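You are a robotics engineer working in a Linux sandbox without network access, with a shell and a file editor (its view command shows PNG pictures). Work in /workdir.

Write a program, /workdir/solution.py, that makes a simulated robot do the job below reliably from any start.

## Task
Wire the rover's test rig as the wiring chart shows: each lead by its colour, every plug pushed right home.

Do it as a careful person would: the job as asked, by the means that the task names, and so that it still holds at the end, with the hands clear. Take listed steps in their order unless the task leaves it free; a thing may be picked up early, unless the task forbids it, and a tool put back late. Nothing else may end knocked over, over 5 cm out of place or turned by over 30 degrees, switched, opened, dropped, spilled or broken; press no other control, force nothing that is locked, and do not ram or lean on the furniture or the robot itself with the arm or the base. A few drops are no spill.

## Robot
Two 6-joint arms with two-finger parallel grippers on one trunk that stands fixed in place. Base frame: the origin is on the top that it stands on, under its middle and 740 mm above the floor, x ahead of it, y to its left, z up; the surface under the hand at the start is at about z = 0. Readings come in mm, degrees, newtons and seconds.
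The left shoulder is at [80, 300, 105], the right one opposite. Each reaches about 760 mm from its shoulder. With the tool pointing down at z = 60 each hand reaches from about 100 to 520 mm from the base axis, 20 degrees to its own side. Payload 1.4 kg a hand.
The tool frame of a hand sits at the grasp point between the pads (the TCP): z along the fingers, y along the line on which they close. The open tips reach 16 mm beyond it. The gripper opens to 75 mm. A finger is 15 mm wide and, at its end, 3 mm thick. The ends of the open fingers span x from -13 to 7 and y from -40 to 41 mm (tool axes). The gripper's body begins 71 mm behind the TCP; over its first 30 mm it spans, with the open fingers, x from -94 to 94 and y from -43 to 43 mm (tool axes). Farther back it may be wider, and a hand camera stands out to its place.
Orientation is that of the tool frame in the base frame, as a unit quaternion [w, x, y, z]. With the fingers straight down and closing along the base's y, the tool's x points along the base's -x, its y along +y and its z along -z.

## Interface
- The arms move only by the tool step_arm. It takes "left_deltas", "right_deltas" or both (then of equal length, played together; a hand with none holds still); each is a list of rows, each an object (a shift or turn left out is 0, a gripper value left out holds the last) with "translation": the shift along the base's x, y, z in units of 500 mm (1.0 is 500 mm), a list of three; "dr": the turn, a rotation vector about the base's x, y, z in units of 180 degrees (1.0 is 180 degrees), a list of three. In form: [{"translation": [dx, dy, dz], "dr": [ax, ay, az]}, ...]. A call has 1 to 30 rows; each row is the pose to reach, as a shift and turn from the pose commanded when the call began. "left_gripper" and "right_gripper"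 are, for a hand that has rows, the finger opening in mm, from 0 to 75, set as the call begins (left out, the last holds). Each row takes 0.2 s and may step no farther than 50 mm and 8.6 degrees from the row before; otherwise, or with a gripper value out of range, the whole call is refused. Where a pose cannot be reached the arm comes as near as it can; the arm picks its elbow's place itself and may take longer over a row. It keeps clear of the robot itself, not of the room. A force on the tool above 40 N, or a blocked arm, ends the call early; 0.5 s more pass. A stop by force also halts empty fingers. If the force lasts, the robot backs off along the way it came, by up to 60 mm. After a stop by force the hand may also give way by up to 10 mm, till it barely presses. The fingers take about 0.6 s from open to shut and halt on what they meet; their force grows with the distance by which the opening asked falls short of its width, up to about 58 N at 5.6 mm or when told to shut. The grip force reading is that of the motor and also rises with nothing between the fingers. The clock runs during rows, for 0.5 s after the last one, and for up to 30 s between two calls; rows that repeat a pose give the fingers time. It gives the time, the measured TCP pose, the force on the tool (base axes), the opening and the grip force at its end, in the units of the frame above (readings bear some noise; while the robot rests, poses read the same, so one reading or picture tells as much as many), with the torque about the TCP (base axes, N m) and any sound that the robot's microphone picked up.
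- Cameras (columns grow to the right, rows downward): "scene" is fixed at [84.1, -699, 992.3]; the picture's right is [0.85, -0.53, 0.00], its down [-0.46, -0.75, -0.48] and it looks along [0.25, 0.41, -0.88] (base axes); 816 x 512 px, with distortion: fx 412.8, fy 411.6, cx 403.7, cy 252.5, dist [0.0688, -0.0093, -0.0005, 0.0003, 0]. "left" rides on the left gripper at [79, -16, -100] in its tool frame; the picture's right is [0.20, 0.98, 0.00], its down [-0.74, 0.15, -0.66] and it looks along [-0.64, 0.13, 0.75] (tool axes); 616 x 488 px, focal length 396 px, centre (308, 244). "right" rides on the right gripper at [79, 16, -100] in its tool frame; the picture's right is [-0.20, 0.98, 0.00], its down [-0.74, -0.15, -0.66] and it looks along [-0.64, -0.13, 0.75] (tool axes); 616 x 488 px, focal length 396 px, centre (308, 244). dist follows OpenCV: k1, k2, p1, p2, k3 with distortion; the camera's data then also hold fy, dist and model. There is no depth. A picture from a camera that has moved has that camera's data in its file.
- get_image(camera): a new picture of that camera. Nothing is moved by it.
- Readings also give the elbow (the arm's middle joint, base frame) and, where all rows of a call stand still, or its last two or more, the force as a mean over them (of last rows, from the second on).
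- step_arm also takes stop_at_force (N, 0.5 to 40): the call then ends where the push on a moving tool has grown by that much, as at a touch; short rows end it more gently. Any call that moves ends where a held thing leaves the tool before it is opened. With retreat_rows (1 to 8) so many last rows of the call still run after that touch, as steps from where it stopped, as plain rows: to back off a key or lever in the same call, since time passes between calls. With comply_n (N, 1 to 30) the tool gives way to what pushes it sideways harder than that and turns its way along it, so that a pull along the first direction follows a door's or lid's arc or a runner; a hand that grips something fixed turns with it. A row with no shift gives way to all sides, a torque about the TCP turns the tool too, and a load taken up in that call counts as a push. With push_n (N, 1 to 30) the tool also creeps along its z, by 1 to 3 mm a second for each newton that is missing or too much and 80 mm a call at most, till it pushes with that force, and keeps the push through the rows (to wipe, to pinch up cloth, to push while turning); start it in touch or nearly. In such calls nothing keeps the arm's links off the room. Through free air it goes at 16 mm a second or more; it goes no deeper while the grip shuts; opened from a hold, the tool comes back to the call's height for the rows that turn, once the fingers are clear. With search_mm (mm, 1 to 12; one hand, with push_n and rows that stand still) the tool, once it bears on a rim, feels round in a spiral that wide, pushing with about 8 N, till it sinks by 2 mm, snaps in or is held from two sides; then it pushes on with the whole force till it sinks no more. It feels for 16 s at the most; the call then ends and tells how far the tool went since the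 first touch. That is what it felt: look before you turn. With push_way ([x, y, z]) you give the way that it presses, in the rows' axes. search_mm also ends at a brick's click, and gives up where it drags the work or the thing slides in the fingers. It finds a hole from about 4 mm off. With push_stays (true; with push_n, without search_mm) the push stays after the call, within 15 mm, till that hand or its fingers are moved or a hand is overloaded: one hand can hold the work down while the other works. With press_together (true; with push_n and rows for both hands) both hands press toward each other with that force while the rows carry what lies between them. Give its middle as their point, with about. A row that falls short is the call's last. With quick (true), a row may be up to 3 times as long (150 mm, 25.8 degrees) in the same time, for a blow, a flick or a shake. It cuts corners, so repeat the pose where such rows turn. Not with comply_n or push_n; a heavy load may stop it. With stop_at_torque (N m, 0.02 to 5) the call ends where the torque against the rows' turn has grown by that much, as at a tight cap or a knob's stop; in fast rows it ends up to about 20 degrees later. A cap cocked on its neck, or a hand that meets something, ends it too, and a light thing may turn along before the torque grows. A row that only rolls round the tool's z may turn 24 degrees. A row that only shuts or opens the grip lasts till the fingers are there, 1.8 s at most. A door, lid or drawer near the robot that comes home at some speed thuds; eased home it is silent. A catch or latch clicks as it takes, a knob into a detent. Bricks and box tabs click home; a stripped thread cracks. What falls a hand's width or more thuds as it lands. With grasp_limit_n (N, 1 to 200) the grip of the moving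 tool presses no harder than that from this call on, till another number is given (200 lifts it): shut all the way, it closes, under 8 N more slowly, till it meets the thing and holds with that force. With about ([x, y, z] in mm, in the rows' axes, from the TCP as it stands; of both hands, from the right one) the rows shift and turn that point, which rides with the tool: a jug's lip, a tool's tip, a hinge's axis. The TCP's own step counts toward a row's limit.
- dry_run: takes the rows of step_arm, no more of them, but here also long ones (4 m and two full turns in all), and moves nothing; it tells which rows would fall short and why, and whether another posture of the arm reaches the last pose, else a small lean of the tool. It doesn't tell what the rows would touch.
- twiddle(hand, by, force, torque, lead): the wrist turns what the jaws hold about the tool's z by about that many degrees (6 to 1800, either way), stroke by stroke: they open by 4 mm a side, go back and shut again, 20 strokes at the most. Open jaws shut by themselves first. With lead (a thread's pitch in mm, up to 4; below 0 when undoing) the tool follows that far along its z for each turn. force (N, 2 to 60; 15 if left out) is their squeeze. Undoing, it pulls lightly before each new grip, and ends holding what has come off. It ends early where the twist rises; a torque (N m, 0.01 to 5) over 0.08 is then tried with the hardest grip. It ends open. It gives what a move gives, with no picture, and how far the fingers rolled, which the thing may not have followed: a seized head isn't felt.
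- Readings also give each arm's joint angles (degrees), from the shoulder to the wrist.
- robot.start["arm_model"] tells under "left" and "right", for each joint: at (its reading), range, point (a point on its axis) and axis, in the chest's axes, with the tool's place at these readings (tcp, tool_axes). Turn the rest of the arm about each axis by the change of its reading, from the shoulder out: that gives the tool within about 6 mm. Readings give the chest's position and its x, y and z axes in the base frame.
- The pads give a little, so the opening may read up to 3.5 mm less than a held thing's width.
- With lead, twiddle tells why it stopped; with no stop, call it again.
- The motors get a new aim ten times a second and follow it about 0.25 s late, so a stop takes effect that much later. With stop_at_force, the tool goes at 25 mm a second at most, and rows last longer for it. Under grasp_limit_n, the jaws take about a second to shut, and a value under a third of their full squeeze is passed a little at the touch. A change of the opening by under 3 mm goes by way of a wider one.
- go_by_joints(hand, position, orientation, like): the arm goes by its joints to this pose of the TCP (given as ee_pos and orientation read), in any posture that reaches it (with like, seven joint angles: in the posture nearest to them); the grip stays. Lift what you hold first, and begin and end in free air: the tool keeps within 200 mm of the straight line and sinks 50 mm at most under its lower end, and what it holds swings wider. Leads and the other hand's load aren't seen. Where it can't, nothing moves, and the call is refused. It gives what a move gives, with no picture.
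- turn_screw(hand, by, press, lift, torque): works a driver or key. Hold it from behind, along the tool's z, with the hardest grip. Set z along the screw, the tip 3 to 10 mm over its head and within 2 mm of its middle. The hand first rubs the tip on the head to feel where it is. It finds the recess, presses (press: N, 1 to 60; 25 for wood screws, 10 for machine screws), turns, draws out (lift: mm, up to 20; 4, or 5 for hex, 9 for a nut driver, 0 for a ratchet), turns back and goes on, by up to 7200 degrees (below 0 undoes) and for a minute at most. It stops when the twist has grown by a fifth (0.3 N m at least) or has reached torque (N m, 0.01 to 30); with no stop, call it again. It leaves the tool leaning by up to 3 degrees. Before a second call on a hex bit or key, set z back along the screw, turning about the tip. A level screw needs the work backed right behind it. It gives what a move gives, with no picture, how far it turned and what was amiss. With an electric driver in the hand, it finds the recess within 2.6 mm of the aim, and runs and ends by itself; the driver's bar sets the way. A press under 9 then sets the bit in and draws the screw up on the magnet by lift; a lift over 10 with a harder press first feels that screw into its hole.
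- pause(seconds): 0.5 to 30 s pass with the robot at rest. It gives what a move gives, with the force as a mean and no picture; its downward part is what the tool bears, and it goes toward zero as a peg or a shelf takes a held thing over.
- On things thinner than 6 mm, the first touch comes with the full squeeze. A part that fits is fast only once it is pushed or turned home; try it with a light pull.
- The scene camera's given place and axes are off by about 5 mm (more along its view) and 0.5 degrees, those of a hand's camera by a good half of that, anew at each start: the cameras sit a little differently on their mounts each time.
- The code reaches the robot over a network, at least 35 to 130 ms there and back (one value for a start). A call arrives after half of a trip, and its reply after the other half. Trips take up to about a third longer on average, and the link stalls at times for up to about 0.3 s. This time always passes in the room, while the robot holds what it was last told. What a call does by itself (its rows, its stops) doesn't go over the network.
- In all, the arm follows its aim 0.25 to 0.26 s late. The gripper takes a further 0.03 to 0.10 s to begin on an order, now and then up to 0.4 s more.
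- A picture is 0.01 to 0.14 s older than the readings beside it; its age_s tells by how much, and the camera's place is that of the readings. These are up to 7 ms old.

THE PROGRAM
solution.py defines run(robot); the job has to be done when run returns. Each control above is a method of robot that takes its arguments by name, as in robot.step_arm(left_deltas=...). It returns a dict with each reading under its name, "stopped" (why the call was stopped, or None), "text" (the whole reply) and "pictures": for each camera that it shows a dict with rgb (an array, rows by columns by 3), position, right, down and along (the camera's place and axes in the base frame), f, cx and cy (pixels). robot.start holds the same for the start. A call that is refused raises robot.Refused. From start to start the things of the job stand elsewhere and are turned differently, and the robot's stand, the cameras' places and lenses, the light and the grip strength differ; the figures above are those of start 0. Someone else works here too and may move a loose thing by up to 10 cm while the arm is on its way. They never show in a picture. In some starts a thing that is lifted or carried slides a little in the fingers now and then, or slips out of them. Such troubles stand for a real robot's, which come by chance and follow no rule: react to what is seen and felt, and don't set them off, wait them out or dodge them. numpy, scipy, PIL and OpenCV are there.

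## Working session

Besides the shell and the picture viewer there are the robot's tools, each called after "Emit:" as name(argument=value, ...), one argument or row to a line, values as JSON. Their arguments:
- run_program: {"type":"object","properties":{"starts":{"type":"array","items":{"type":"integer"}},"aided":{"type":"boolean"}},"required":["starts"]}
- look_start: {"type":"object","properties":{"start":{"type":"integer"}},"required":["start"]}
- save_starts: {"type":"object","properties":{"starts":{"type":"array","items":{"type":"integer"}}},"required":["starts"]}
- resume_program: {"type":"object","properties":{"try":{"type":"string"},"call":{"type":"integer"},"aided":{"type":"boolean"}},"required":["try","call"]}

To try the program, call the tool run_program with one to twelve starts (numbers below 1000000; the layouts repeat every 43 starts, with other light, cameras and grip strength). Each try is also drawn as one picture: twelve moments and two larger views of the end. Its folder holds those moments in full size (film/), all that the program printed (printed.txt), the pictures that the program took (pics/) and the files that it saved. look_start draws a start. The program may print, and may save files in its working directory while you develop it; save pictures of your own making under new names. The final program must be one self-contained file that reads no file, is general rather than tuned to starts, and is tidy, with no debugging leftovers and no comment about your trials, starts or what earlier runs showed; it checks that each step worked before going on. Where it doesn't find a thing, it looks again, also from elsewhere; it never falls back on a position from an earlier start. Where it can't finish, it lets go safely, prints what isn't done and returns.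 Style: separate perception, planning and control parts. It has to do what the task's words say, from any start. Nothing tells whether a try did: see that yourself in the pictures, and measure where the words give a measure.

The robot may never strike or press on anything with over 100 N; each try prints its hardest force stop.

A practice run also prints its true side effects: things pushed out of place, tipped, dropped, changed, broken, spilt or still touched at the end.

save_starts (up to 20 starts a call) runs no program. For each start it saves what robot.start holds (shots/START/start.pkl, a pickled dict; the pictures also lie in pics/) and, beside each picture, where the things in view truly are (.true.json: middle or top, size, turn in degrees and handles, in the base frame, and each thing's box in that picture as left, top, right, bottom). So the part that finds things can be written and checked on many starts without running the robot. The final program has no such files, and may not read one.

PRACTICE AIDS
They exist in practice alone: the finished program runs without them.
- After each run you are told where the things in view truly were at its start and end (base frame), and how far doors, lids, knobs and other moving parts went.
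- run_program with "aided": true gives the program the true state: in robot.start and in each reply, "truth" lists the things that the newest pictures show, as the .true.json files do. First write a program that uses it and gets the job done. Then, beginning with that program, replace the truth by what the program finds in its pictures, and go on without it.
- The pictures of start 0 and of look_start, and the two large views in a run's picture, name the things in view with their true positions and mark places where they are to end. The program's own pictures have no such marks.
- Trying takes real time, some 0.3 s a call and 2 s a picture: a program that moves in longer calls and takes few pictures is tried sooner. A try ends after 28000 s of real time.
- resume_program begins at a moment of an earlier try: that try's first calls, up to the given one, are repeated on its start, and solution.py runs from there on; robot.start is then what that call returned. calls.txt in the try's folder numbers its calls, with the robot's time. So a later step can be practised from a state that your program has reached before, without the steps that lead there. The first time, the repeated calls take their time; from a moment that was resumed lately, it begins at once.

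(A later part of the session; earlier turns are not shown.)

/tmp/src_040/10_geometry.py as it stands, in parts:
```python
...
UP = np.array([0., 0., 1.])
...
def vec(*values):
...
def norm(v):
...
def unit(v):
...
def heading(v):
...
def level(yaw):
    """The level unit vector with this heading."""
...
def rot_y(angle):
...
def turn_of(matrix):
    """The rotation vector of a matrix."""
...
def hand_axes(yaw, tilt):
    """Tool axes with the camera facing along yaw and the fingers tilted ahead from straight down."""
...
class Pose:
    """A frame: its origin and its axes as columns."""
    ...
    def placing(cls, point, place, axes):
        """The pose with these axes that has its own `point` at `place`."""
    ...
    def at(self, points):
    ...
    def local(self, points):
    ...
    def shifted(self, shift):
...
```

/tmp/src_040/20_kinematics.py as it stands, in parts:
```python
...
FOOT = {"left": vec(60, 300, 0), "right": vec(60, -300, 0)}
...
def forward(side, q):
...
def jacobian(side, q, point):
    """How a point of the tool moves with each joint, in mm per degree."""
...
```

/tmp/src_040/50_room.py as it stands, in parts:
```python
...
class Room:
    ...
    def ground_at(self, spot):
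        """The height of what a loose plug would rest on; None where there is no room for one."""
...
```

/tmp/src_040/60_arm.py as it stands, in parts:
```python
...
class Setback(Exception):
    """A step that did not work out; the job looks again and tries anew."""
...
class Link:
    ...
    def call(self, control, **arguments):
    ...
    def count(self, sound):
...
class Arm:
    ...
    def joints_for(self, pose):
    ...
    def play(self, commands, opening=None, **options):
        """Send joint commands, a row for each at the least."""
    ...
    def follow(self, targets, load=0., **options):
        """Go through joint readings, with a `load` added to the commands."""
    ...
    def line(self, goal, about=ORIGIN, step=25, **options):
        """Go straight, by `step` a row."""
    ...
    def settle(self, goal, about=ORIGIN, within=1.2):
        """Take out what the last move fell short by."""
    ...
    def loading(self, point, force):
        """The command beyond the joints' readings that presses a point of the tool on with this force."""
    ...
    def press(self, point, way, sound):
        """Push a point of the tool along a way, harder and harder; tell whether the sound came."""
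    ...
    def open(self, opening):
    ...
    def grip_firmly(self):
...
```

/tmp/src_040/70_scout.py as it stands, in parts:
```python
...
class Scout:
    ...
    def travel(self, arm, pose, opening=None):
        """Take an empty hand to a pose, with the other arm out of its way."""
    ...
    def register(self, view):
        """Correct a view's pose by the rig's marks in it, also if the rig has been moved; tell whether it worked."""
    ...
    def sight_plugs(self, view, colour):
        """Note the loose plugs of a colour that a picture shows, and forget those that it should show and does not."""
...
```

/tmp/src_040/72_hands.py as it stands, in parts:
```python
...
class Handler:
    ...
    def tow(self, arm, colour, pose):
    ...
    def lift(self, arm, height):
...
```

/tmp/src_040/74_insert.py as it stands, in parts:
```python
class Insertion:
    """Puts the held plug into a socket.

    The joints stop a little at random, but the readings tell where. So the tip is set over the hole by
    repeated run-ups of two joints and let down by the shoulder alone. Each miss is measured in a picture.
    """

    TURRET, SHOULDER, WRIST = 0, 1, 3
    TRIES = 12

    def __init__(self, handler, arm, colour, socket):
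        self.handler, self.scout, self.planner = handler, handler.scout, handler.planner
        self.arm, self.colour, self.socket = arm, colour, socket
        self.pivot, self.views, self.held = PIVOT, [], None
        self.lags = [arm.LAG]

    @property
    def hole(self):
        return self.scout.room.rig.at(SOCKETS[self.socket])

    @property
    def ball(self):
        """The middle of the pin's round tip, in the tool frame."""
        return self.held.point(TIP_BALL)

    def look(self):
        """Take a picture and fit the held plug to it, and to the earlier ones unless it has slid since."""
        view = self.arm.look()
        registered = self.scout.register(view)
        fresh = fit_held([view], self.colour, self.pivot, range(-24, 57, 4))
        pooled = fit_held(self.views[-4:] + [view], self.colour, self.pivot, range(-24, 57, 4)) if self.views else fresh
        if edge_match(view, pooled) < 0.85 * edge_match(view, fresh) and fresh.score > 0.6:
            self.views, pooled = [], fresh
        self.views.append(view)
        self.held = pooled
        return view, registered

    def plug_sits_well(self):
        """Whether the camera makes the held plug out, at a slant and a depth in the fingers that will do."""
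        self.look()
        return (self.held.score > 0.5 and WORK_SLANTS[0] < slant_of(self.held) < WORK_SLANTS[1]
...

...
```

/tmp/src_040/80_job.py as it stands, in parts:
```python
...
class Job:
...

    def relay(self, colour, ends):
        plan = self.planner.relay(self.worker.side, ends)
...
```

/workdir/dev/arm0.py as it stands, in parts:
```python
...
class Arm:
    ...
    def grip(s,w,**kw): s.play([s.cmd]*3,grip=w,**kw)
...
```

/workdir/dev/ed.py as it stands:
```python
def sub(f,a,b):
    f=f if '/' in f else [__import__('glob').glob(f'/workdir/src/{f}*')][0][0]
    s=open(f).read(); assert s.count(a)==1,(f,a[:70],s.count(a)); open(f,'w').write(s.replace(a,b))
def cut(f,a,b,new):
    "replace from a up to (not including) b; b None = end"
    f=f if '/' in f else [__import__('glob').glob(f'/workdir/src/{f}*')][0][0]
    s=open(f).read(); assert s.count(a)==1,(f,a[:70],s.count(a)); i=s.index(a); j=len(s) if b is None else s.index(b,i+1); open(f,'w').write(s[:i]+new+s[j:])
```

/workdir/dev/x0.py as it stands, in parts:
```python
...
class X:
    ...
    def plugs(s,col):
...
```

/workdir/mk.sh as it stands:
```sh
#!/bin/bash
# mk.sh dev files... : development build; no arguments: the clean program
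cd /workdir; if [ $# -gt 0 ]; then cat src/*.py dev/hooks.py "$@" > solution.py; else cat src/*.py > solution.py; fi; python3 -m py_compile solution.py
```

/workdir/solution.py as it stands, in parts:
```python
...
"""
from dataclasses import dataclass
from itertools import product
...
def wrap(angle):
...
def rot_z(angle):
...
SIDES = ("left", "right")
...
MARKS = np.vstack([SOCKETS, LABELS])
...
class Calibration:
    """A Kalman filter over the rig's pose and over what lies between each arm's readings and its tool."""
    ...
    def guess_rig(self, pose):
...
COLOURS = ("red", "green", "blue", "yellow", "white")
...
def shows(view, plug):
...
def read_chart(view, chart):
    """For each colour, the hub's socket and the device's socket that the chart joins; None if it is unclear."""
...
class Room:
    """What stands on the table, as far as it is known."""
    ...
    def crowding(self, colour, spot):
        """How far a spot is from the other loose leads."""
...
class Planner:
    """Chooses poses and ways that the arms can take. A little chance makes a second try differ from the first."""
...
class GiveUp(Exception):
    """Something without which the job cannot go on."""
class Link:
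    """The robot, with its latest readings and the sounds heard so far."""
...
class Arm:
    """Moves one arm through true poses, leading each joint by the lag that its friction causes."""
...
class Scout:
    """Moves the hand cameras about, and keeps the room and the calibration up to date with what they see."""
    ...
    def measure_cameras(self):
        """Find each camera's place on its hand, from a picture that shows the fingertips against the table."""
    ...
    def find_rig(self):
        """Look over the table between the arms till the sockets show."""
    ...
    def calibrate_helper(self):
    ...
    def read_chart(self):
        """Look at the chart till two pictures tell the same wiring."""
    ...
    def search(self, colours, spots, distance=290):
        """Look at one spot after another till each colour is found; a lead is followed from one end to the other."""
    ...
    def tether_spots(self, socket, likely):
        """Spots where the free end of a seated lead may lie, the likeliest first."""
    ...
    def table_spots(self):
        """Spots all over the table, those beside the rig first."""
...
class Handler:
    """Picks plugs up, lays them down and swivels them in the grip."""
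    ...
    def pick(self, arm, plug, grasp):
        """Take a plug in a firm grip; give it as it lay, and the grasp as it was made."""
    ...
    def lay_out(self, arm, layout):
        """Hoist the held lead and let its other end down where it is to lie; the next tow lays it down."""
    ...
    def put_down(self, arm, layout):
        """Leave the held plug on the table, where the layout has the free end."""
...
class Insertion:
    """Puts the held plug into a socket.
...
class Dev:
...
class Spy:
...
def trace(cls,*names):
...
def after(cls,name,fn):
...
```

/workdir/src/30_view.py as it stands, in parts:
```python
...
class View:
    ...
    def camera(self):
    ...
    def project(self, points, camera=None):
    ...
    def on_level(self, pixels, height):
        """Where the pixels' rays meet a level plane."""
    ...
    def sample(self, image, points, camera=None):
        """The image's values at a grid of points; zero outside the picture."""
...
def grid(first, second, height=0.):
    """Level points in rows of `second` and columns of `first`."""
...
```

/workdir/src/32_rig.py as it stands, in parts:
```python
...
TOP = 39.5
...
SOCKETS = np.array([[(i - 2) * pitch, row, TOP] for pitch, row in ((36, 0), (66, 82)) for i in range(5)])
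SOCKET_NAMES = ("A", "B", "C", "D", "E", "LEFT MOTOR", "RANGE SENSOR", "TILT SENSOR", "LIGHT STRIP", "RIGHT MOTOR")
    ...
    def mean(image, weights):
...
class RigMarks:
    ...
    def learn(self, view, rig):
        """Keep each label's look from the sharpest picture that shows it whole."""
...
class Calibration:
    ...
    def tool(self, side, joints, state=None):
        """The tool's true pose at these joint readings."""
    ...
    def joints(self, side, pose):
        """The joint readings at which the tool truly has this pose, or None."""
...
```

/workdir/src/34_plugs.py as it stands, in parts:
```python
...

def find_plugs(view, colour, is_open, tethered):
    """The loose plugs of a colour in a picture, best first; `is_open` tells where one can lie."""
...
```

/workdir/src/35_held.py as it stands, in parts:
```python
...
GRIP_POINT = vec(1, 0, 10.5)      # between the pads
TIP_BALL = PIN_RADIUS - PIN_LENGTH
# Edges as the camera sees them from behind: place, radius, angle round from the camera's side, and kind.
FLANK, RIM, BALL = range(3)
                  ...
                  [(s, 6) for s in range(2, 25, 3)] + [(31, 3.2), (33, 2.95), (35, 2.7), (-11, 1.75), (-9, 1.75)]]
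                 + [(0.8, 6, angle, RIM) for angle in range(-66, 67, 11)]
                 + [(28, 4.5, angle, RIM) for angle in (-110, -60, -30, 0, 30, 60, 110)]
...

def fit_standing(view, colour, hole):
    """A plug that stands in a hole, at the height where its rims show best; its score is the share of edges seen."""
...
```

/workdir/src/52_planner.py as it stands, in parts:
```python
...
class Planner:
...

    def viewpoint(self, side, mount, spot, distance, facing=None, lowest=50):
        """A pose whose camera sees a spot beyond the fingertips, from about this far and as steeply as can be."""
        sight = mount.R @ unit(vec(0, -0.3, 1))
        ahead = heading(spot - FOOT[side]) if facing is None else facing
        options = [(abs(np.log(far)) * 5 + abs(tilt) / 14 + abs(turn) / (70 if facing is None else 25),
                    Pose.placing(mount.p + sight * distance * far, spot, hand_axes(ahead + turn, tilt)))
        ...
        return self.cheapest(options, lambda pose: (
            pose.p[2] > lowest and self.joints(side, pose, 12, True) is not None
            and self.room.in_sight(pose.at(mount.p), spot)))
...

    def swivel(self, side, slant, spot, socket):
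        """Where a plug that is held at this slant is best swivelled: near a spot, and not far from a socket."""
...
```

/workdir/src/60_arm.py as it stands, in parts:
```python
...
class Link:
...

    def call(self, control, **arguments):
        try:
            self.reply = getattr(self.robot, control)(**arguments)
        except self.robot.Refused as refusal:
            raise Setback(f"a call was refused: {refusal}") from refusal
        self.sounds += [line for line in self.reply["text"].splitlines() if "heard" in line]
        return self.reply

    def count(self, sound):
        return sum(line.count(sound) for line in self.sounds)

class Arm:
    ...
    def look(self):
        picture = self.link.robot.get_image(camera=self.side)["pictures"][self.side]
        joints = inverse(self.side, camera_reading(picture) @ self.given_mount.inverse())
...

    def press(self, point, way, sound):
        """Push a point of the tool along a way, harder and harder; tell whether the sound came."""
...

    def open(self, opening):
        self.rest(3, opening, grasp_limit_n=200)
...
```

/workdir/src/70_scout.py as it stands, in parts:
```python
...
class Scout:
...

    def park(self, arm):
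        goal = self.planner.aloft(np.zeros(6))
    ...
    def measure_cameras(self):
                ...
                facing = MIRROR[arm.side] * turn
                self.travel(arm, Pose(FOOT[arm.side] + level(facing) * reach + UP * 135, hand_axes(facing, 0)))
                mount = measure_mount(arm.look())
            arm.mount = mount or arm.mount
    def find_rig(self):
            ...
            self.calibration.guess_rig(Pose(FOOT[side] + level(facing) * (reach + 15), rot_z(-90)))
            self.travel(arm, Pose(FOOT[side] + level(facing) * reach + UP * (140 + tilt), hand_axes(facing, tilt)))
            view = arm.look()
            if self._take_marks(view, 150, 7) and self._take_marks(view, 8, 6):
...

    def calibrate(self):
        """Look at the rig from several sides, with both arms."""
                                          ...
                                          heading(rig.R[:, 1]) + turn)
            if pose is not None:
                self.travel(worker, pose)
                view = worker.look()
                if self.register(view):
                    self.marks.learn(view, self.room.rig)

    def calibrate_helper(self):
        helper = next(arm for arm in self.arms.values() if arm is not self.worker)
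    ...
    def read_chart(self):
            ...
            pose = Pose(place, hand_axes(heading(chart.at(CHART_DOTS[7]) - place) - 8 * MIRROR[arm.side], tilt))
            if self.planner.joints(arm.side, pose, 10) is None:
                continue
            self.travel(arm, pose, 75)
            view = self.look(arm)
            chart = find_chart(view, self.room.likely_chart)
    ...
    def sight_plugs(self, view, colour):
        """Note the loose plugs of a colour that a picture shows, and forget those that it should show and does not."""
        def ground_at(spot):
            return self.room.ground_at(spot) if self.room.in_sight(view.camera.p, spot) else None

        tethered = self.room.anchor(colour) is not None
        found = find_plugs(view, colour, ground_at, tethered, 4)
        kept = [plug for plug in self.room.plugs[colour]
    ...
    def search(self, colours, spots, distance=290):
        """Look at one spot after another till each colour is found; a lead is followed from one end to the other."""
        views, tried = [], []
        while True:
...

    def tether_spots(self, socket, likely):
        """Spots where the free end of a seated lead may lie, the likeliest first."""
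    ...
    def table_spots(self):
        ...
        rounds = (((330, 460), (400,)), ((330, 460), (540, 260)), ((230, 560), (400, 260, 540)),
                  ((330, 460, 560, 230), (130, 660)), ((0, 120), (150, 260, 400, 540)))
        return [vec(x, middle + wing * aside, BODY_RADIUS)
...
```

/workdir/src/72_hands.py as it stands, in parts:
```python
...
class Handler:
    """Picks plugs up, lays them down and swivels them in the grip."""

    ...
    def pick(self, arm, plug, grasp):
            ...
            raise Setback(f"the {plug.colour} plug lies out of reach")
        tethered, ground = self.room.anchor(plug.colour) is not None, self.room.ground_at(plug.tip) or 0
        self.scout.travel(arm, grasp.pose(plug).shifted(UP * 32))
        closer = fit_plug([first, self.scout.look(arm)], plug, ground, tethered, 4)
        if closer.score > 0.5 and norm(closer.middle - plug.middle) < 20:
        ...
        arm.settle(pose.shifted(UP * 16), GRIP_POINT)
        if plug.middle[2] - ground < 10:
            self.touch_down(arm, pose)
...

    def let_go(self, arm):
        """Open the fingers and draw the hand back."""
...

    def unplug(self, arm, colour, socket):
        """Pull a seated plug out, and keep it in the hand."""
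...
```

```bash
cd /workdir; cat > /tmp/e2.py <<'E'
exec(open('/workdir/dev/ed.py').read())
# ---- perception of a standing plug
cut('35_held','def fit_standing(',None,'''def standing_gap(view, colour, hole):
    """How far a plug stands proud of its socket, by the height where its rims show best; None if it is not made out."""
    places = np.array(list(product((-0.5, 0, 0.5), np.arange(-1.5, 8, 0.25))))
    middles = hole + np.outer(places[:, 0], view.tool.R[:, 1]) + np.outer(places[:, 1] + GRIP_SPOT, UP)
    pixels, normals = edge_pixels(view, view.tool.local(middles), np.tile(-view.tool.R[2], (len(places), 1)))
    clear = cv2.remap(view.clear, pixels.astype(np.float32), None, cv2.INTER_LINEAR)
    seen = ramp(edge_strength([view], pixels, normals, 0.8), 5, 40) * clear
    scores = seen[:, EDGES[:, 0] > 0].mean(axis=1)
    best = np.argmax(scores + seen[:, EDGES[:, 0] == FRONT_RIM].mean(axis=1))
    flank = middles[best] + np.outer((-10, -6, -2, 2), UP) + 5 * unit((view.camera.p - hole) * vec(1, 1, 0))
    coloured = colour == "white" or view.sample(colour_map(view, colour), flank[None]).mean() > 0.3
    return float(places[best, 1]) if coloured and scores[best] > 0.28 else None


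''')
sub('35_held','''[(0.8, 6, angle, RIM)''','''[(FRONT_RIM, 6, angle, RIM)''')
sub('35_held','''TIP_BALL = PIN_RADIUS - PIN_LENGTH
''','''TIP_BALL, FRONT_RIM = PIN_RADIUS - PIN_LENGTH, 0.8
''')
sub('52_planner','''    def viewpoint(self, side, mount, spot, distance, facing=None, lowest=50):
        """A pose whose camera sees a spot beyond the fingertips, from about this far and as steeply as can be."""''',
'''    def viewpoint(self, side, mount, spot, distance, facing=None, best_tilt=0):
        """A pose whose camera sees a spot beyond the fingertips, from about this far."""''')
sub('52_planner','''abs(tilt) / 14 + abs(turn)''','''abs(tilt - best_tilt) / 14 + abs(turn)''')
sub('52_planner','''pose.p[2] > lowest and''','''pose.p[2] > 50 and''')
# ---- scout
cut('70_scout','    def calibrate(self):','    def calibrate_helper','''    def rig_views(self, stations, tilt=0):
        """The worker's registered pictures of the rig; a station is a spot on it, a distance and a turn."""
        worker = self.worker
        for u, v, distance, turn in stations:
            rig = self.room.rig
            pose = self.planner.viewpoint(worker.side, worker.mount, rig.at(vec(u, v, TOP + 5)), distance,
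                                          heading(rig.R[:, 1]) + turn, tilt)
            if pose is not None and self.visit(worker, pose):
                view = worker.look()
                if self.register(view):
                    yield view

    def calibrate(self):
        for view in self.rig_views(((0, 20, 220, 0), (-75, 45, 175, 25), (75, 45, 175, -25), (0, 30, 170, -50),
                                    (0, 30, 170, 50))):
            self.marks.learn(view, self.room.rig)

    def find_rig_again(self):
        next(self.rig_views(((0, 30, 250, 0), (-40, 30, 290, 30), (40, 30, 290, -30), (0, 30, 340, 0)), 10), None)

    def seated_gaps(self):
        """How far each seated plug stands proud of its socket; None for one that is not made out."""
        gaps = {socket: [] for socket in self.room.seated}
        for view in self.rig_views(((-70, 30, 200, 15), (-30, 50, 200, -25), (0, 20, 200, 0), (30, 50, 200, 25),
                                    (70, 30, 200, -15)), 20):
            for socket, colour in self.room.seated.items():
                gap = standing_gap(view, colour, self.room.rig.at(SOCKETS[socket]))
                gaps[socket] += [] if gap is None else [gap]
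        return {socket: float(np.median(seen)) if seen else None for socket, seen in gaps.items()}

''')
sub('70_scout','''            if pose is not None:
                self.travel(helper, pose)
                self.look(helper)
''','''            if pose is not None and self.visit(helper, pose):
                self.look(helper)
''')
sub('70_scout','''    def park(self, arm):''','''    def visit(self, arm, pose):
        """Take a wide open hand to a pose for a picture; tell whether it got there."""
        try:
            self.travel(arm, pose, 75)
        except Setback:
            return False
        return True

    def park(self, arm):''')
sub('70_scout','''            if self.planner.joints(arm.side, pose, 10) is None:
                continue
            self.travel(arm, pose, 75)
''','''            if self.planner.joints(arm.side, pose, 10) is None or not self.visit(arm, pose):
                continue
''')
sub('70_scout','''                self.travel(arm, Pose(FOOT[arm.side] + level(facing) * reach + UP * 135, hand_axes(facing, 0)))
''','''                self.visit(arm, Pose(FOOT[arm.side] + level(facing) * reach + UP * 135, hand_axes(facing, 0)))
''')
sub('70_scout','''            self.travel(arm, Pose(FOOT[side] + level(facing) * reach + UP * (140 + tilt), hand_axes(facing, tilt)))
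''','''            self.visit(arm, Pose(FOOT[side] + level(facing) * reach + UP * (140 + tilt), hand_axes(facing, tilt)))
''')
sub('70_scout','''        def ground_at(spot):
            return self.room.ground_at(spot) if self.room.in_sight(view.camera.p, spot) else None
''','''        def is_open(spot):
            return self.room.is_open(spot) and self.room.in_sight(view.camera.p, spot)
''')
sub('70_scout','find_plugs(view, colour, ground_at, tethered, 4)','find_plugs(view, colour, is_open, tethered)')
cut('70_scout','        views, tried = [], []','    def tether_spots','''        seen = np.full((1, 3), np.inf)
        while True:
            known = [self.room.plugs[colour] for colour in colours]
            far_ends = [ends[0].point(GRIP_SPOT + LEAD_LENGTH) for ends in known
                        if len(ends) == 1 and self.room.anchor(ends[0].colour) is None]
            spot = next((spot for spot in far_ends + ([] if all(known) else spots) if spot[0] > 20
                         and self.room.is_open(spot) and np.linalg.norm((seen - spot)[:, :2], axis=1).min() > 25), None)
            if spot is None:
                return
            seen = np.vstack([seen, spot])
            view = self.view_of(spot, distance)
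            if view is not None:
                seen = np.vstack([seen, self._covered(view)])
                for colour in colours:
                    self.sight_plugs(view, colour)

    def view_of(self, spot, distance):
        """A picture of a spot by the handier arm; None if neither gets one."""
        for arm in sorted(self.arms.values(), key=lambda a: norm(FOOT[a.side] - spot) - 120 * (a is self.worker)):
            pose = self.planner.viewpoint(arm.side, arm.mount, spot, distance)
            if pose is not None and self.visit(arm, pose):
                return self.look(arm)
        return None

    @staticmethod
    def _covered(view):
        """Spots on the table that a picture shows well, with room round them."""
        spots = grid(np.arange(0, ROOM_BACK, 30), np.arange(-900, 901, 30), BODY_RADIUS).reshape(-1, 3)
        around = spots[:, None] + np.array([level(yaw) * 62 for yaw in range(0, 360, 45)])
        near = np.linalg.norm(spots - view.camera.p, axis=1) < 410
        return spots[near & (view.sample(view.clear, around).min(axis=1) > 0.5)]

''')
sub('70_scout','''((0, 120), (150, 260, 400, 540))''','''((0, 120), (150, 260, 400, 540))''')
# ---- arm
sub('60_arm','''    def call(self, control, **arguments):
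        try:
            self.reply = getattr(self.robot, control)(**arguments)
        except self.robot.Refused as refusal:
            raise Setback(f"a call was refused: {refusal}") from refusal
        self.sounds += [line for line in self.reply["text"].splitlines() if "heard" in line]
        return self.reply
''','''    def call(self, control, **arguments):
        try:
            reply = getattr(self.robot, control)(**arguments)
        except self.robot.Refused as refusal:
            raise Setback(f"a call was refused: {refusal}") from refusal
        self.sounds += [line for line in reply.get("text", "").splitlines() if "heard" in line]
        if control != "get_image":
            self.reply = reply
        return reply
''')
sub('60_arm','''self.link.robot.get_image(camera=self.side)["pictures"]''','''self.link.call("get_image", camera=self.side)["pictures"]''')
cut('60_arm','    def press(self, point, way, sound):','    def open(','''    def press(self, point, way, axes):
        """Push a point of the tool along a way, harder and harder, till the caller has had enough.

        After each step, this yields its force and how far the point went in it.
        """
        start, gone = self.pose.at(point), 0.
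        for force in (3, 7, 11, 15, 19):
            goal = Pose.placing(point, start + way * (gone + 2.5), axes)
            self.follow([self.joints_for(goal)], load=self.loading(point, way * force))
            before, gone = gone, (self.pose.at(point) - start) @ way
            yield force, gone - before

    def relax(self):
        self.play([self.joints] * 2)

''')
# ---- hands
sub('72_hands','''        tethered, ground = self.room.anchor(plug.colour) is not None, self.room.ground_at(plug.tip) or 0
''','')
sub('72_hands','''plug, ground, tethered, 4)''','''plug, self.room.anchor(plug.colour) is not None)''')
sub('72_hands','''plug.middle[2] - ground < 10''','''plug.middle[2] < 10''')
sub('72_hands','''    """Picks plugs up, lays them down and swivels them in the grip."""''','''    """Picks plugs up, lays them down, swivels them in the grip, and pushes or pulls those in a socket."""''')
cut('72_hands','    def let_go(self, arm):','    def relay(','''    def release(self, arm):
        """Open the fingers and draw them back."""
        pose = arm.pose
        arm.open(GRIP_OPENING if self.room.is_open(pose.p) else SOCKET_OPENING)
        arm.line(pose.shifted(UP * 12 - pose.R[:, 2] * 15), step=12)

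    def let_go(self, arm):
        self.release(arm)
        self.lift(arm, arm.pose.p[2] + 45)

''')
cut('72_hands','    def unplug(self','    def swivel(','''    def grip_standing(self, arm, colour, socket):
        """Close the fingers on the plug in a socket; give it as they hold it, or None if it is not there."""
        held = Plug(colour, GRIP_POINT, rot_y(12) @ UP)
        del self.room.seated[socket]
        axes = self.planner.upright(arm.side, arm.mount, held, socket)
        self.room.seated[socket] = colour
        if axes is None:
            raise Setback(f"socket {SOCKET_NAMES[socket]} is out of reach")

        def grip_pose(rise):
            return Pose.placing(held.point(0), self.room.rig.at(SOCKETS[socket]) + UP * rise, axes)

        self.scout.travel(arm, grip_pose(28), SOCKET_OPENING)
        view = arm.look()
        if not self.scout.register(view):
            raise Setback(f"socket {SOCKET_NAMES[socket]} could not be made out")
        pose = grip_pose(standing_gap(view, colour, self.room.rig.at(SOCKETS[socket])) or 0)
        arm.line(pose.shifted(UP * 12), GRIP_POINT, 8)
        arm.settle(pose.shifted(UP * 12), GRIP_POINT)
        arm.line(pose, GRIP_POINT, 6)
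        arm.settle(pose, GRIP_POINT)
        arm.grip_firmly()
        if arm.opening > 9:
            return held
        del self.room.seated[socket]
        self.let_go(arm)
        return None

    @staticmethod
    def push_home(arm, held):
        """Push a plug down its socket till it goes no further, or plainly is not in it."""
        for force, step in arm.press(held.tip, -UP, uprighted(arm.pose.R, held)):
            depth = TOP - arm.pose.at(held.tip)[2]
            if (force > 10 and depth < 4.5) or (force > 14 and depth > PIN_LENGTH - 2 and step < 0.8):
                break
        arm.relax()

    @staticmethod
    def pull_out(arm, held):
        """Draw a plug up out of its socket; tell whether it came."""
        start = arm.pose
        for _ in arm.press(GRIP_POINT, UP, start.R):
            if arm.pose.at(held.tip)[2] > TOP - 2:
                arm.line(start.shifted(UP * (TOP + 12 - start.at(held.tip)[2])), GRIP_POINT, 6)
                return True
        arm.relax()
        return False

    def leave_home(self, arm, colour, socket):
        """Let go of a plug in its socket, and push it again for as long as it stands proud."""
        for _ in range(3):
            self.release(arm)
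            view = arm.look()
            gap = standing_gap(view, colour, self.room.rig.at(SOCKETS[socket])) if self.scout.register(view) else None
            if gap is None or gap < 0.9:
                return self.lift(arm, arm.pose.p[2] + 45)
            held = self.grip_standing(arm, colour, socket)
            if held is None:
                raise Setback(f"the {colour} plug did not stay in socket {SOCKET_NAMES[socket]}")
            self.push_home(arm, held)
        self.let_go(arm)

    def push_again(self, arm, colour, socket):
        held = self.grip_standing(arm, colour, socket)
        if held is not None:
            self.push_home(arm, held)
            self.leave_home(arm, colour, socket)

    def unplug(self, arm, colour, socket):
        """Pull a seated plug out, and keep it in the hand."""
        held = self.grip_standing(arm, colour, socket)
        if held is None:
            raise Setback(f"the {colour} plug has left socket {SOCKET_NAMES[socket]}")
        if not self.pull_out(arm, held):
            raise Setback(f"the {colour} plug would not come out")
        del self.room.seated[socket]

''')
open('/workdir/src/74_insert.py','w').write('''class Insertion:
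    """Puts the held plug into a socket.

    The joints stop a little at random, but the readings tell where. So the tip is set over the hole by
    repeated run-ups of two joints and let down by the shoulder alone. It first lands beside the hole, which
    tells how far the plug is from the camera. Each miss is measured in a picture.
    """

    TURRET, SHOULDER, WRIST = 0, 1, 3
    HOVERS, LANDINGS = 4, 6

    def __init__(self, handler, arm, colour, socket):
        self.handler, self.scout, self.planner = handler, handler.scout, handler.planner
        self.arm, self.colour, self.socket = arm, colour, socket
        self.pivot, self.doubt = vec(6, 0, 10.5), 3
        self.views, self.held = [], None
        self.lags, self.rest = [arm.LAG], None

    @property
    def hole(self):
        return self.scout.room.rig.at(SOCKETS[self.socket])

    @property
    def ball(self):
        """The middle of the pin's round tip, in the tool frame."""
        return self.held.point(TIP_BALL)

    @property
    def lean(self):
        return norm(turn_of(uprighted(self.arm.pose.R, self.held) @ self.arm.pose.R.T))

    def look(self):
        """Fit the held plug to a new picture, and to the last ones unless it has slid; tell if the rig was seen."""
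        view = self.arm.look()
        registered = self.scout.register(view)
        self.held = fit_held([view], self.colour, self.pivot, self.doubt)
        if self.views:
            pooled = fit_held(self.views + [view], self.colour, self.pivot, self.doubt)
            if edge_match(view, pooled) > 0.9 * edge_match(view, self.held) or self.held.score < 0.5:
                self.held = pooled
            else:
                self.views = []
        self.views = self.views[-2:] + [view]
        return registered

    def plug_sits_well(self):
        """Whether the plug was made out, at a slant and a depth in the fingers that will do."""
        return (self.held.score > 0.4 and WORK_SLANTS[0] < slant_of(self.held) < WORK_SLANTS[1]
                and 5 < grip_spot(self.held) < 26)

    def run(self):
        for _ in range(self.HOVERS):
            self._approach()
            self._hover()
            if self._find_hole() and self._push():
                return
            if not self.handler.pull_out(self.arm, self.held):
                return
            self.doubt = 2
        raise Setback(f"the {self.colour} plug would not go into socket {SOCKET_NAMES[self.socket]}")

    def _upright(self):
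        if not self.plug_sits_well():
            raise Setback(f"the {self.colour} plug sits badly in the fingers")
        axes = self.planner.upright(self.arm.side, self.arm.mount, self.held, self.socket)
        if axes is None:
            raise Setback(f"socket {SOCKET_NAMES[self.socket]} is out of reach")
        return axes

    def _approach(self):
        """Bring the plug down on the camera's side of the socket, from where it can shove arching leads aside."""
        height = 22
        for _ in range(4):
            hole, axes = self.hole, self._upright()
            back = unit(axes[:, 0] * vec(1, 1, 0)) * (14 + height / 2)
            self.handler.tow(self.arm, self.colour, Pose.placing(self.held.tip, hole + UP * height + back, axes))
            registered = self.look()
            if registered and norm(self.hole - hole) < 10:
                return uprighted(axes, self.held)
            height = 22 if registered else 75
        raise Setback(f"socket {SOCKET_NAMES[self.socket]} could not be made out")

    def _hover(self, axes):
        """Hold the plug so that the shoulder alone will set it down upright beside the hole."""
        arm, tip = self.arm, self.held.tip
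        q = arm.joints_for(Pose.placing(tip, self.hole + axes[:, 1] * 6, axes))
        q[self.SHOULDER] += 8 / jacobian(arm.side, q, tip)[2, self.SHOULDER]
        hover = arm.calibration.tool(arm.side, q)
        arm.line(hover, tip, 8)
        arm.settle(hover, tip, 2)
        self.rest = (arm.command + arm.joints) / 2

    def _find_hole(self):
        """Set the tip down till it sinks into the hole; give up if the plug comes to lean, or rests on a lead."""
        tip, pose = self.ball, self.arm.pose
        goal = self._read(tip) + self.hole + pose.R[:, 1] * 6 + UP * PIN_RADIUS - pose.at(tip)
        for landing in range(self.LANDINGS):
            aimed = self._aim(tip, goal, 0.3 if landing else 1.5)
            if self._lower(tip, goal[2] - (2.5 if landing else 9)):
                return landing > 0
            miss = self._measure_miss()
            if miss is None:
                return False
            if miss[2] > 1.3 and norm(miss[:2]) < 3:
                return True
            if self.lean > 5.5:
                return False
            goal = self._landing(aimed, tip, self._read(tip)[2]) + miss
            self._rise(tip, goal[2] + 3.5)
        return False

    def _push(self):
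        """Push the plug in; tell whether it is deep enough to stand by itself."""
        snaps = self.arm.link.count("snap")
        self.handler.push_home(self.arm, self.held)
        if self.arm.link.count("snap") > snaps:
            return True
        self.look()
        front = self.views[-1].tool.at(self.held.point(0)) - self.hole
        return self.held.score > 0.4 and front[2] < 6.5 and norm(front[:2]) < 2.5

    def _read(self, point):
        """Where the readings put a point of the tool."""
        return forward(self.arm.side, self.arm.joints).at(point)

    def _landing(self, q, tip, height):
        """Where, by the readings, the shoulder alone brings the tip down to a height."""
        spot, way = forward(self.arm.side, q).at(tip), jacobian(self.arm.side, q, tip)[:, self.SHOULDER]
        return spot + way * (height - spot[2]) / way[2]

    def _still(self):
        """A command that leaves the joints where they are, and does not follow those that a lead pulls on."""
        steering = np.isin(range(6), (self.TURRET, self.SHOULDER, self.WRIST))
        return np.where(steering, (self.arm.command + self.arm.joints) / 2, self.rest)

    def _aim(self, tip, goal, within):
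        """Run up with the turret and the wrist till the tip would land on the goal; give the joints' readings."""
        arm, steering = self.arm, [self.TURRET, self.SHOULDER, self.WRIST]
        for run_up in range(12):
            q = arm.joints
            slope = jacobian(arm.side, q, tip)[:, steering]
            turns = np.zeros(6)
            turns[steering] = np.linalg.solve(slope, goal - self._landing(q, tip, goal[2]))
            off = np.zeros(6)
            off[steering] = np.abs(turns[steering]) * np.linalg.norm(slope[:2], axis=0)
            moving = (off > within * (1 + run_up / 10)) | (run_up == 0)
            moving &= np.isin(range(6), (self.TURRET, self.WRIST))
            if not moving.any():
                break
            lag, still = np.nanmean(self.lags[-12:] + [arm.LAG], axis=0), self._still()
            back = np.minimum(turns, 0) - 0.5
            arm.play([np.where(moving, q + step, still)
                      for step in (back - lag, back - lag, back + lag, *[turns + lag] * 3)])
            self.lags.append(np.where(moving, arm.command - arm.joints, np.nan))
        return arm.joints

    def _lower(self, tip, floor):
        """Let the tip down till it bears on something; tell whether it got below the floor instead."""
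        arm, shoulder, command = self.arm, np.eye(6)[self.SHOULDER], self._still()
        command[self.SHOULDER] = arm.joints[self.SHOULDER] + arm.LAG[self.SHOULDER]
        free_lag = arm.LAG[self.SHOULDER] + 0.3
        while True:
            height = self._read(tip)[2]
            command = command + 0.45 * shoulder
            arm.play([command - 0.22 * shoulder, command])
            lag = (command - arm.joints)[self.SHOULDER]
            if self._read(tip)[2] < floor:
                return True
            if height - self._read(tip)[2] > 1.6:
                free_lag = lag
            elif lag > min(free_lag + 0.8, 2.6):
                return False

    def _measure_miss(self):
        """The way from the resting tip to the hole's mouth; None if it is not made out or not down on the rig."""
        if not self.look() or self.held.score < 0.4:
            return None
        view, mouth = self.views[-1], self.hole + UP * PIN_RADIUS
        if view.tool.at(self.ball)[2] > mouth[2] + 8:
            return None
        on_top = view.on_level(view.project(self.ball, view.mount), mouth[2])
        if norm(mouth - on_top) < 3.5:
            return mouth - view.tool.at(self.ball)
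        self.pivot, self.doubt = self.held.middle + view.tool.local(on_top) - self.ball, 0.4
        self.held = fit_held(self.views, self.colour, self.pivot, self.doubt, [slant_of(self.held)])
        return mouth - on_top

    def _rise(self, tip, height):
        """Take the load off the tip and lift it by the shoulder."""
        arm, command = self.arm, self._still()
        rate = jacobian(arm.side, arm.joints, tip)[2, self.SHOULDER]
        command[self.SHOULDER] = arm.joints[self.SHOULDER] - arm.LAG[self.SHOULDER]
        for _ in range(5):
            short = height - self._read(tip)[2]
            if short < 1:
                return
            command[self.SHOULDER] += short / rate
            arm.play([command.copy()] * 2)


'''.replace('''            self._approach()
            self._hover()
''','''            self._hover(self._approach())
'''))
E
python3 /tmp/e2.py; cat src/80_job.py | head -5
```

```text
# ======================================================================================
# The job
# ======================================================================================

class Job:
```

```bash
cd /workdir; cat > /tmp/e3.py <<'E'
exec(open('/workdir/dev/ed.py').read())
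sub('72_hands','''                arm.line(start.shifted(UP * (TOP + 12 - start.at(held.tip)[2])), GRIP_POINT, 6)
''','''                arm.line(start.shifted(UP * max(TOP + 12 - start.at(held.tip)[2], 5)), GRIP_POINT, 6)
''')
sub('72_hands','''        del self.room.seated[socket]

    def swivel''','''        del self.room.seated[socket]

    def swivel''')
open('/workdir/src/80_job.py','w').write('''# ======================================================================================
# The job
# ======================================================================================

class Job:
    """Wires one lead after another. After a setback it frees the hands, looks again and goes on."""

    STEPS_PER_LEAD, CHECKS = 16, 4

    def __init__(self, robot):
        self.link = Link(robot)
        calibration = Calibration()
        calibration.guess_rig(Pose(vec(270, 0, 0), rot_z(-90)))
        self.arms = {side: Arm(self.link, side, calibration) for side in SIDES}
        self.room = Room(calibration)
        self.planner = Planner(self.room)
        self.scout = Scout(self.arms, self.room, self.planner)
        self.handler = Handler(self.scout)
        self.wiring, self.layouts, self.in_hand = None, {}, None
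        self.hints = {colour: [] for colour in COLOURS}
        self.steps = dict.fromkeys(COLOURS, 0)
        self.misses = dict.fromkeys(COLOURS, 0)
        self.pops_explained = 0

    @property
    def worker(self):
        return self.scout.worker

    def unfinished(self):
        """The leads that are not wired yet, in the order of work: one that is begun, then from the middle out."""
        def rank(colour):
            return (self.steps[colour] // 8, self.room.anchor(colour) is None,
                    np.abs(SOCKETS[list(self.wiring[colour]), 0]).max())
        return sorted((colour for colour, sockets in self.wiring.items()
                       if any(self.room.seated.get(socket) != colour for socket in sockets)), key=rank)

    def run(self):
        self.survey()
        for _ in range(self.CHECKS):
            self.wire()
            if self.check():
                break
        else:
            raise GiveUp("not every plug was seen to be right home")
        if self.unfinished():
            raise GiveUp("there were too many setbacks")

    def survey(self):
        self.scout.measure_cameras()
        self.scout.find_rig()
        self.scout.calibrate()
        self.wiring = self.scout.read_chart()
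        self.scout.calibrate_helper()
        self.scout.search(COLOURS, self.scout.table_spots())

    def wire(self):
        while self.unfinished() and self.steps[self.unfinished()[0]] < self.STEPS_PER_LEAD:
            colour = self.unfinished()[0]
            self.steps[colour] += 1
            try:
                if self.room.anchor(colour) is None:
                    self.first_end(colour)
                else:
                    self.second_end(colour)
            except Setback as setback:
                self.recover(colour, setback)

    def check(self):
        """Look at the seated plugs, and push the doubtful ones again; tell whether there were none.

        An empty socket looks much like a white plug, so those are felt for after a stray pop.
        """
        stray_pop, self.pops_explained = self.link.count("pop") > self.pops_explained, self.link.count("pop")
        doubtful = [(self.room.seated[socket], socket) for socket, gap in self.scout.seated_gaps().items()
                    if gap is None or gap > 1.2 or (stray_pop and self.room.seated[socket] == "white")]
        sound = True
        for colour, socket in doubtful:
            try:
                sound &= self.handler.push_again(self.worker, colour, socket)
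            except Setback as setback:
                sound = False
                self.recover(colour, setback)
        return sound and self.link.count("pop") == self.pops_explained

    def first_end(self, colour):
        """Seat one end of a loose lead, or bring the lead within the worker's reach."""
        self.scout.search([colour], self.hints[colour] + self.scout.table_spots())
        ends = self.room.plugs[colour]
        if not ends:
            raise Setback(f"the {colour} lead was not found")
        choices = [(grasp, end) for end in ends for grasp in [self.planner.grasp(self.worker.side, end, True)] if grasp]
        if not choices:
            return self.relay(colour, ends)
        grasp, end = min(choices, key=lambda choice: choice[0].cost + self.planner.chance.random()
                         + max(0, 30 - self.room.crowding(colour, choice[1].middle)) / 10)
        layout = self.plan_layout(colour, self.wiring[colour])
        slant = self.take(end, grasp)
        self.handler.lay_out(self.worker, layout)
        self.seat(colour, layout.socket, slant)

    def second_end(self, colour):
        """Seat the free end of a lead; if it cannot be taken, lay the lead out anew."""
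        anchor, layout = self.room.anchor(colour), self.layouts[colour]
        if layout.socket != anchor:
            layout = self.plan_layout(colour, [anchor])
        self.scout.search([colour], self.scout.tether_spots(anchor, layout.free_end.middle), 240)
        ends = self.room.plugs[colour]
        grasp = self.planner.grasp(self.worker.side, ends[0], True) if ends else None
        if grasp is None or self.misses[colour] >= 3:
            return self.lay_out_anew(colour, anchor)
        slant = self.take(ends[0], grasp)
        self.seat(colour, next(socket for socket in self.wiring[colour] if socket != anchor), slant)

    def relay(self, colour, ends):
        plan = self.planner.relay(self.worker.side, ends)
        if plan is None:
            raise Setback(f"neither arm reaches the {colour} lead")
        end, grasp, laid, dragged = plan
        self.handler.relay(self.arms[grasp.side], end, grasp, laid)
        self.room.plugs[colour] = [laid] + ([dragged] if dragged else [other for other in ends if other is not end])

    def lay_out_anew(self, colour, anchor):
        self.misses[colour] = 0
        self.handler.unplug(self.worker, colour, anchor)
        self.in_hand, self.room.plugs[colour] = colour, []
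        self.pops_explained += 1
        layout = self.plan_layout(colour, self.wiring[colour])
        self.handler.lay_out(self.worker, layout)
        self.seat(colour, layout.socket, None)

    def plan_layout(self, colour, sockets):
        layout = self.planner.layout(self.worker.side, colour, sockets) or self.layouts.get(colour)
        if layout is None:
            raise Setback(f"there is no room to lay the {colour} lead out")
        self.layouts[colour] = layout
        return layout

    def take(self, plug, grasp):
        """Pick a plug up for work; give its slant in the hand."""
        plug, grasp = self.handler.pick(self.worker, plug, grasp)
        self.in_hand, self.room.plugs[plug.colour] = plug.colour, []
        return grasp.slant(plug)

    def seat(self, colour, socket, slant):
        """Swivel the held plug, unless its slant is None, then push it home and let go."""
        for _ in range(3):
            if slant is not None:
                self.handler.swivel(self.worker, slant, self.layouts[colour])
            insertion = Insertion(self.handler, self.worker, colour, socket)
            insertion.look()
            slant = slant_of(insertion.held) if insertion.held.score > 0.55 else -45
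            if insertion.plug_sits_well() or slant > WORK_SLANTS[0]:
                break
        insertion.run()
        self.room.seated[socket], self.in_hand, self.misses[colour] = colour, None, 0
        self.handler.leave_home(self.worker, colour, socket)

    def recover(self, colour, setback):
        print(f"Trying again: {setback}.")
        self.misses[colour] += 1
        self.free_hands()
        lowest = min((arm.pose.p for arm in self.arms.values()), key=lambda place: place[2])
        self.hints[colour] = [vec(lowest[0], lowest[1], BODY_RADIUS)]
        if colour in self.layouts:
            self.hints[colour].append(self.layouts[colour].free_end.middle)
        self.room.plugs[colour] = []
        self.scout.find_rig_again()

    def free_hands(self):
        """Put down what a hand still holds, and raise the open hands."""
        colour, self.in_hand = self.in_hand, None
        for arm in self.arms.values():
            with suppress(Setback):
                if colour is not None and arm is self.worker and arm.holds_plug:
                    arm.grip_firmly()
                    self.handler.lift(arm, 100)
                    self.handler.put_down(arm, self.layouts[colour])
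            with suppress(Setback):
                if arm.opening < SOCKET_OPENING + 3 or arm.pose.p[2] < 60:
                    self.handler.let_go(arm)

    def finish(self):
        self.free_hands()
        for arm in self.arms.values():
            with suppress(Setback):
                self.scout.park(arm)


def run(robot):
    job = Job(robot)
    try:
        job.run()
        print("Every lead is wired as the chart shows.")
    except (GiveUp, Setback) as reason:
        left = COLOURS if job.wiring is None else job.unfinished()
        print(f"Not done, since {reason}. Still to be wired: {', '.join(left) or 'none'}.")
    job.finish()
''')
sub('10_geometry','from dataclasses','from contextlib import suppress\nfrom dataclasses')
cut('72_hands','    def leave_home(','    def unplug(','''    def leave_home(self, arm, colour, socket):
        """Let go of a plug in its socket, and push it again while it stands proud; tell whether it ends home."""
        for _ in range(3):
            self.release(arm)
            view = arm.look()
            gap = standing_gap(view, colour, self.room.rig.at(SOCKETS[socket])) if self.scout.register(view) else None
            if gap is None or gap < 0.9:
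                self.lift(arm, arm.pose.p[2] + 45)
                return True
            self.push_home(arm, self.grip_standing(arm, colour, socket))
        self.let_go(arm)
        return False

    def push_again(self, arm, colour, socket):
        self.push_home(arm, self.grip_standing(arm, colour, socket))
        return self.leave_home(arm, colour, socket)

''')
sub('72_hands','''give it as they hold it, or None if it is not there."""''','''give it as they hold it."""''')
sub('72_hands','''        if arm.opening > 9:
            return held
        del self.room.seated[socket]
        self.let_go(arm)
        return None
''','''        if arm.opening < 9:
            del self.room.seated[socket]
            raise Setback(f"the {colour} plug has left socket {SOCKET_NAMES[socket]}")
        return held
''')
sub('72_hands','''        held = self.grip_standing(arm, colour, socket)
        if held is None:
            raise Setback(f"the {colour} plug has left socket {SOCKET_NAMES[socket]}")
        if not self.pull_out(arm, held):
''','''        if not self.pull_out(arm, self.grip_standing(arm, colour, socket)):
''')
E
python3 /tmp/e3.py
cat > dev/tr.py <<'E'
import builtins
_log=None
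def say(*a):
    global _log
    _log=_log or open('log.txt','w'); builtins.print(f'[{Dev.calls}]',*a,file=_log,flush=True)
T0=_time.time()
def clock(): return 't%.0f w%.0f c%.0f'%(Dev.job.link.reply['time'],_time.time()-T0,_time.process_time())
def print(*a): say('**',*a,clock()); builtins.print(f'[{Dev.calls}]',*a)
def hs(h): return 'slant %.1f s %.1f x %.1f y %.1f sc %.2f'%(slant_of(h),grip_spot(h),h.middle[0]+(10.5-h.middle[2])*h.axis[0]/h.axis[2],h.middle[1],h.score)
def rl(p): return Dev.room.rig.local(p).round(0)
_short=short
def short(x):
    if isinstance(x,Layout): return f'L({SOCKET_NAMES[x.socket]} end {rl(x.free_end.middle)[:2]})'
    if isinstance(x,Plug): return f'{x.colour}{x.middle.round(0)} rig{rl(x.middle)[:2]} y{x.yaw:.0f} d{x.dip:.0f} s{x.score:.2f}'
    return _short(x) if not isinstance(x,(tuple,list)) else '['+' '.join(short(y) for y in x[:6])+']'
def true_gaps():
    return ' '.join('%s%.1f'%(t['name'][0],t['centre'][2]-50.5) for t in Dev.truth if t['name'].endswith('jack plug') and 45<t['centre'][2]<66)
_sw=Handler.swivel
def _swivel(self,arm,slant,layout):
    f=Planner.swivel
    def g(s,*a):
        r=f(s,*a); say('  swivel',short(r)); return r
    Planner.swivel=g
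    try: _sw(self,arm,slant,layout)
    finally: Planner.swivel=f
Handler.swivel=_swivel
_press=Arm.press
def press(self,point,way,axes):
    for force,step in _press(self,point,way,axes):
        say('      press',way[2],force,'step %.1f depth %.1f'%(step,TOP-self.pose.at(point)[2]),'w',self.opening,'F',self.link.reply[self.side+'_contact_force'],'turn',turn_of(self.pose.R@axes.T)); yield force,step
Arm.press=press
after(Insertion,'_aim',lambda s,r,tip,goal,w: setattr(s,'note','aim %s h %.1f lean %.1f'%((s._landing(r,tip,goal[2])-goal)[:2],s._read(tip)[2]-goal[2],s.lean)))
after(Insertion,'_lower',lambda s,r,tip,floor: say('    ',s.note,'lower',r,'%.1f'%(s._read(tip)[2]-floor)) if r else setattr(s,'note',s.note+' lag %.1f'%(s.arm.command-s.arm.joints)[1]))
after(Insertion,'_measure_miss',lambda s,r: say('    ',s.note,'miss',r if r is None else s.scout.room.rig.R.T@r,hs(s.held),len(s.views),'lean %.1f'%s.lean))
after(Insertion,'_push',lambda s,r: say('    PUSH',r,s.colour,SOCKET_NAMES[s.socket],hs(s.held),clock()))
after(Insertion,'_approach',lambda s,r: say('    approach',hs(s.held),'turn %.0f'%wrap(heading(-r[:,0])-heading(s.scout.room.rig.R[:,1]))))
_il=Insertion.look
def il(s):
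    first=s.held is None; r=_il(s)
    if first: say('   sits',s.plug_sits_well(),hs(s.held))
    return r
Insertion.look=il
_sg=standing_gap
def standing_gap(view,colour,hole):
    r=_sg(view,colour,hole)
    if not Dev.audit: say('    gap',colour,r,'true',true_gaps())
    return r
Dev.audit=False
_gaps=Scout.seated_gaps
def gaps(s):
    Dev.audit=True; r=_gaps(s); Dev.audit=False; say('AUDIT',r,'true',true_gaps(),clock()); return r
Scout.seated_gaps=gaps
after(Arm,'grip_firmly',lambda s,r: None if s.holds_plug else say('   grip',s.opening,s.squeeze,'at',s.pose.at(GRIP_POINT)))
after(Scout,'register',lambda s,r,v: None if r or (v.sample(v.clear,s.room.rig.at(MARKS[None]))>.9).sum()<5 else say('   (not registered)'))
after(Scout,'read_chart',lambda s,r: say('chart',s.room.chart.p,'%.0f'%heading(s.room.chart.R[:,0]),r))
after(Scout,'calibrate',lambda s,r: say('rig',s.room.rig.p,'%.0f'%heading(s.room.rig.R[:,0]),s.worker.side,clock()))
after(Scout,'find_rig_again',lambda s,r: say('rig',s.room.rig.p,'%.0f'%heading(s.room.rig.R[:,0])))
after(Scout,'search',lambda s,r,cols,*a: [say('search',short(s.room.plugs[c])) for c in cols])
trace(Handler,'pick','relay','lay_out','unplug','put_down','push_again')
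_init=Job.__init__
def _job(self,robot):
    Dev.job=self; _init(self,Spy(robot)); Dev.room=self.room
Job.__init__=_job
def capped(f):
    def g(self,*a):
        if _time.time()>DEADLINE or Dev.setbacks>=MAX_SETBACKS: raise GiveUp('dev cap')
        return f(self,*a)
    return g
Dev.setbacks=0
after(Job,'recover',lambda s,r,*a: setattr(Dev,'setbacks',Dev.setbacks+1))
Job.first_end=capped(Job.first_end); Job.second_end=capped(Job.second_end)
E
cat > dv.sh <<'E'
#!/bin/bash
# dv.sh minutes setbacks : development build that stops after so many minutes from now
cd /workdir; echo "DEADLINE,MAX_SETBACKS=$(( $(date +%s) + $1*60 )),$2" > dev/cap.py; ./mk.sh dev/cap.py dev/tr.py
E
chmod +x dv.sh; ./dv.sh 100 6; python3 -m pyflakes solution.py 2>&1 | head -20; python3 dev/m1.py; sed -i 's/fit_standing/XX/' /dev/null; cat dev/p1.py
```

```text
python3.13: No module named pyflakes
base 91 MB ['44792'] 1.48
view 104 MB ['54400'] 1.53
find8 127 MB ['65272'] 2.01
held 127 MB ['66012'] 2.44
held4 127 MB ['66072'] 2.96
find150 230 MB ['55388'] 4.75
chart 230 MB ['76164'] 5.04
exec(open('/workdir/dev/lib.py').read())
WIRING=dict(green=(3,6),white=(2,8),yellow=(0,7),red=(1,5),blue=(4,9))
for s in map(int,sys.argv[1:]):
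    T=[t for c in('scene','left','right') for t in json.load(open(f'shots/{s}/pics/000_{c}.true.json'))['things']]; N={t['name']:t for t in T}
    if 'test rig' not in N: continue
    cal=Calibration(); r=N['test rig']; cal.guess_rig(Pose(vec(*r['centre'][:2],0)+rot_z(r['yaw'])@[0,-60,0],rot_z(r['yaw']))); room=Room(cal); P=Planner(room); W='right' if r['centre'][1]<0 else 'left'
    room.chart=room.likely_chart; out=[]; mount=loadview('runs/038_start12/views/0085.pkl').mount
    for c,ss in WIRING.items():
        t=time.time(); L=P.layout(W,c,ss); t=time.time()-t
        if L is None: out.append(c+' None'); room.seated.update({k:c for k in ss}); continue
        ups=[P.upright(W,mount,Plug(c,GRIP_POINT,rot_y(a)@UP),L.socket) is not None for a in (0,15,30)]
        room.seated[L.socket]=c; g=P.grasp(W,L.free_end,True); sw=g and P.swivel(W,g.slant(L.free_end),L.free_end.middle,L.socket); o=[k for k in ss if k!=L.socket][0]
        ups+=[P.upright(W,mount,Plug(c,GRIP_POINT,rot_y(a)@UP),o) is not None for a in (0,15,30)]; room.seated[o]=c
        I=lambda p:','.join('%d'%x for x in cal.rig.local(p)[:2].round())
        out.append(f"{c[0]}{L.socket} ({I(L.free_end.middle)}) t{g and g.tilt} sw{sw and (I(sw.corner),round(wrap(sw.yaw-r['yaw'])),sw.last_tilt)} {'' if all(ups) else ''.join('01'[u] for u in ups)} {t:.0f}s".replace("'",''))
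    print(s,' | '.join(out))sed: couldn't edit /dev/null: not a regular file
```

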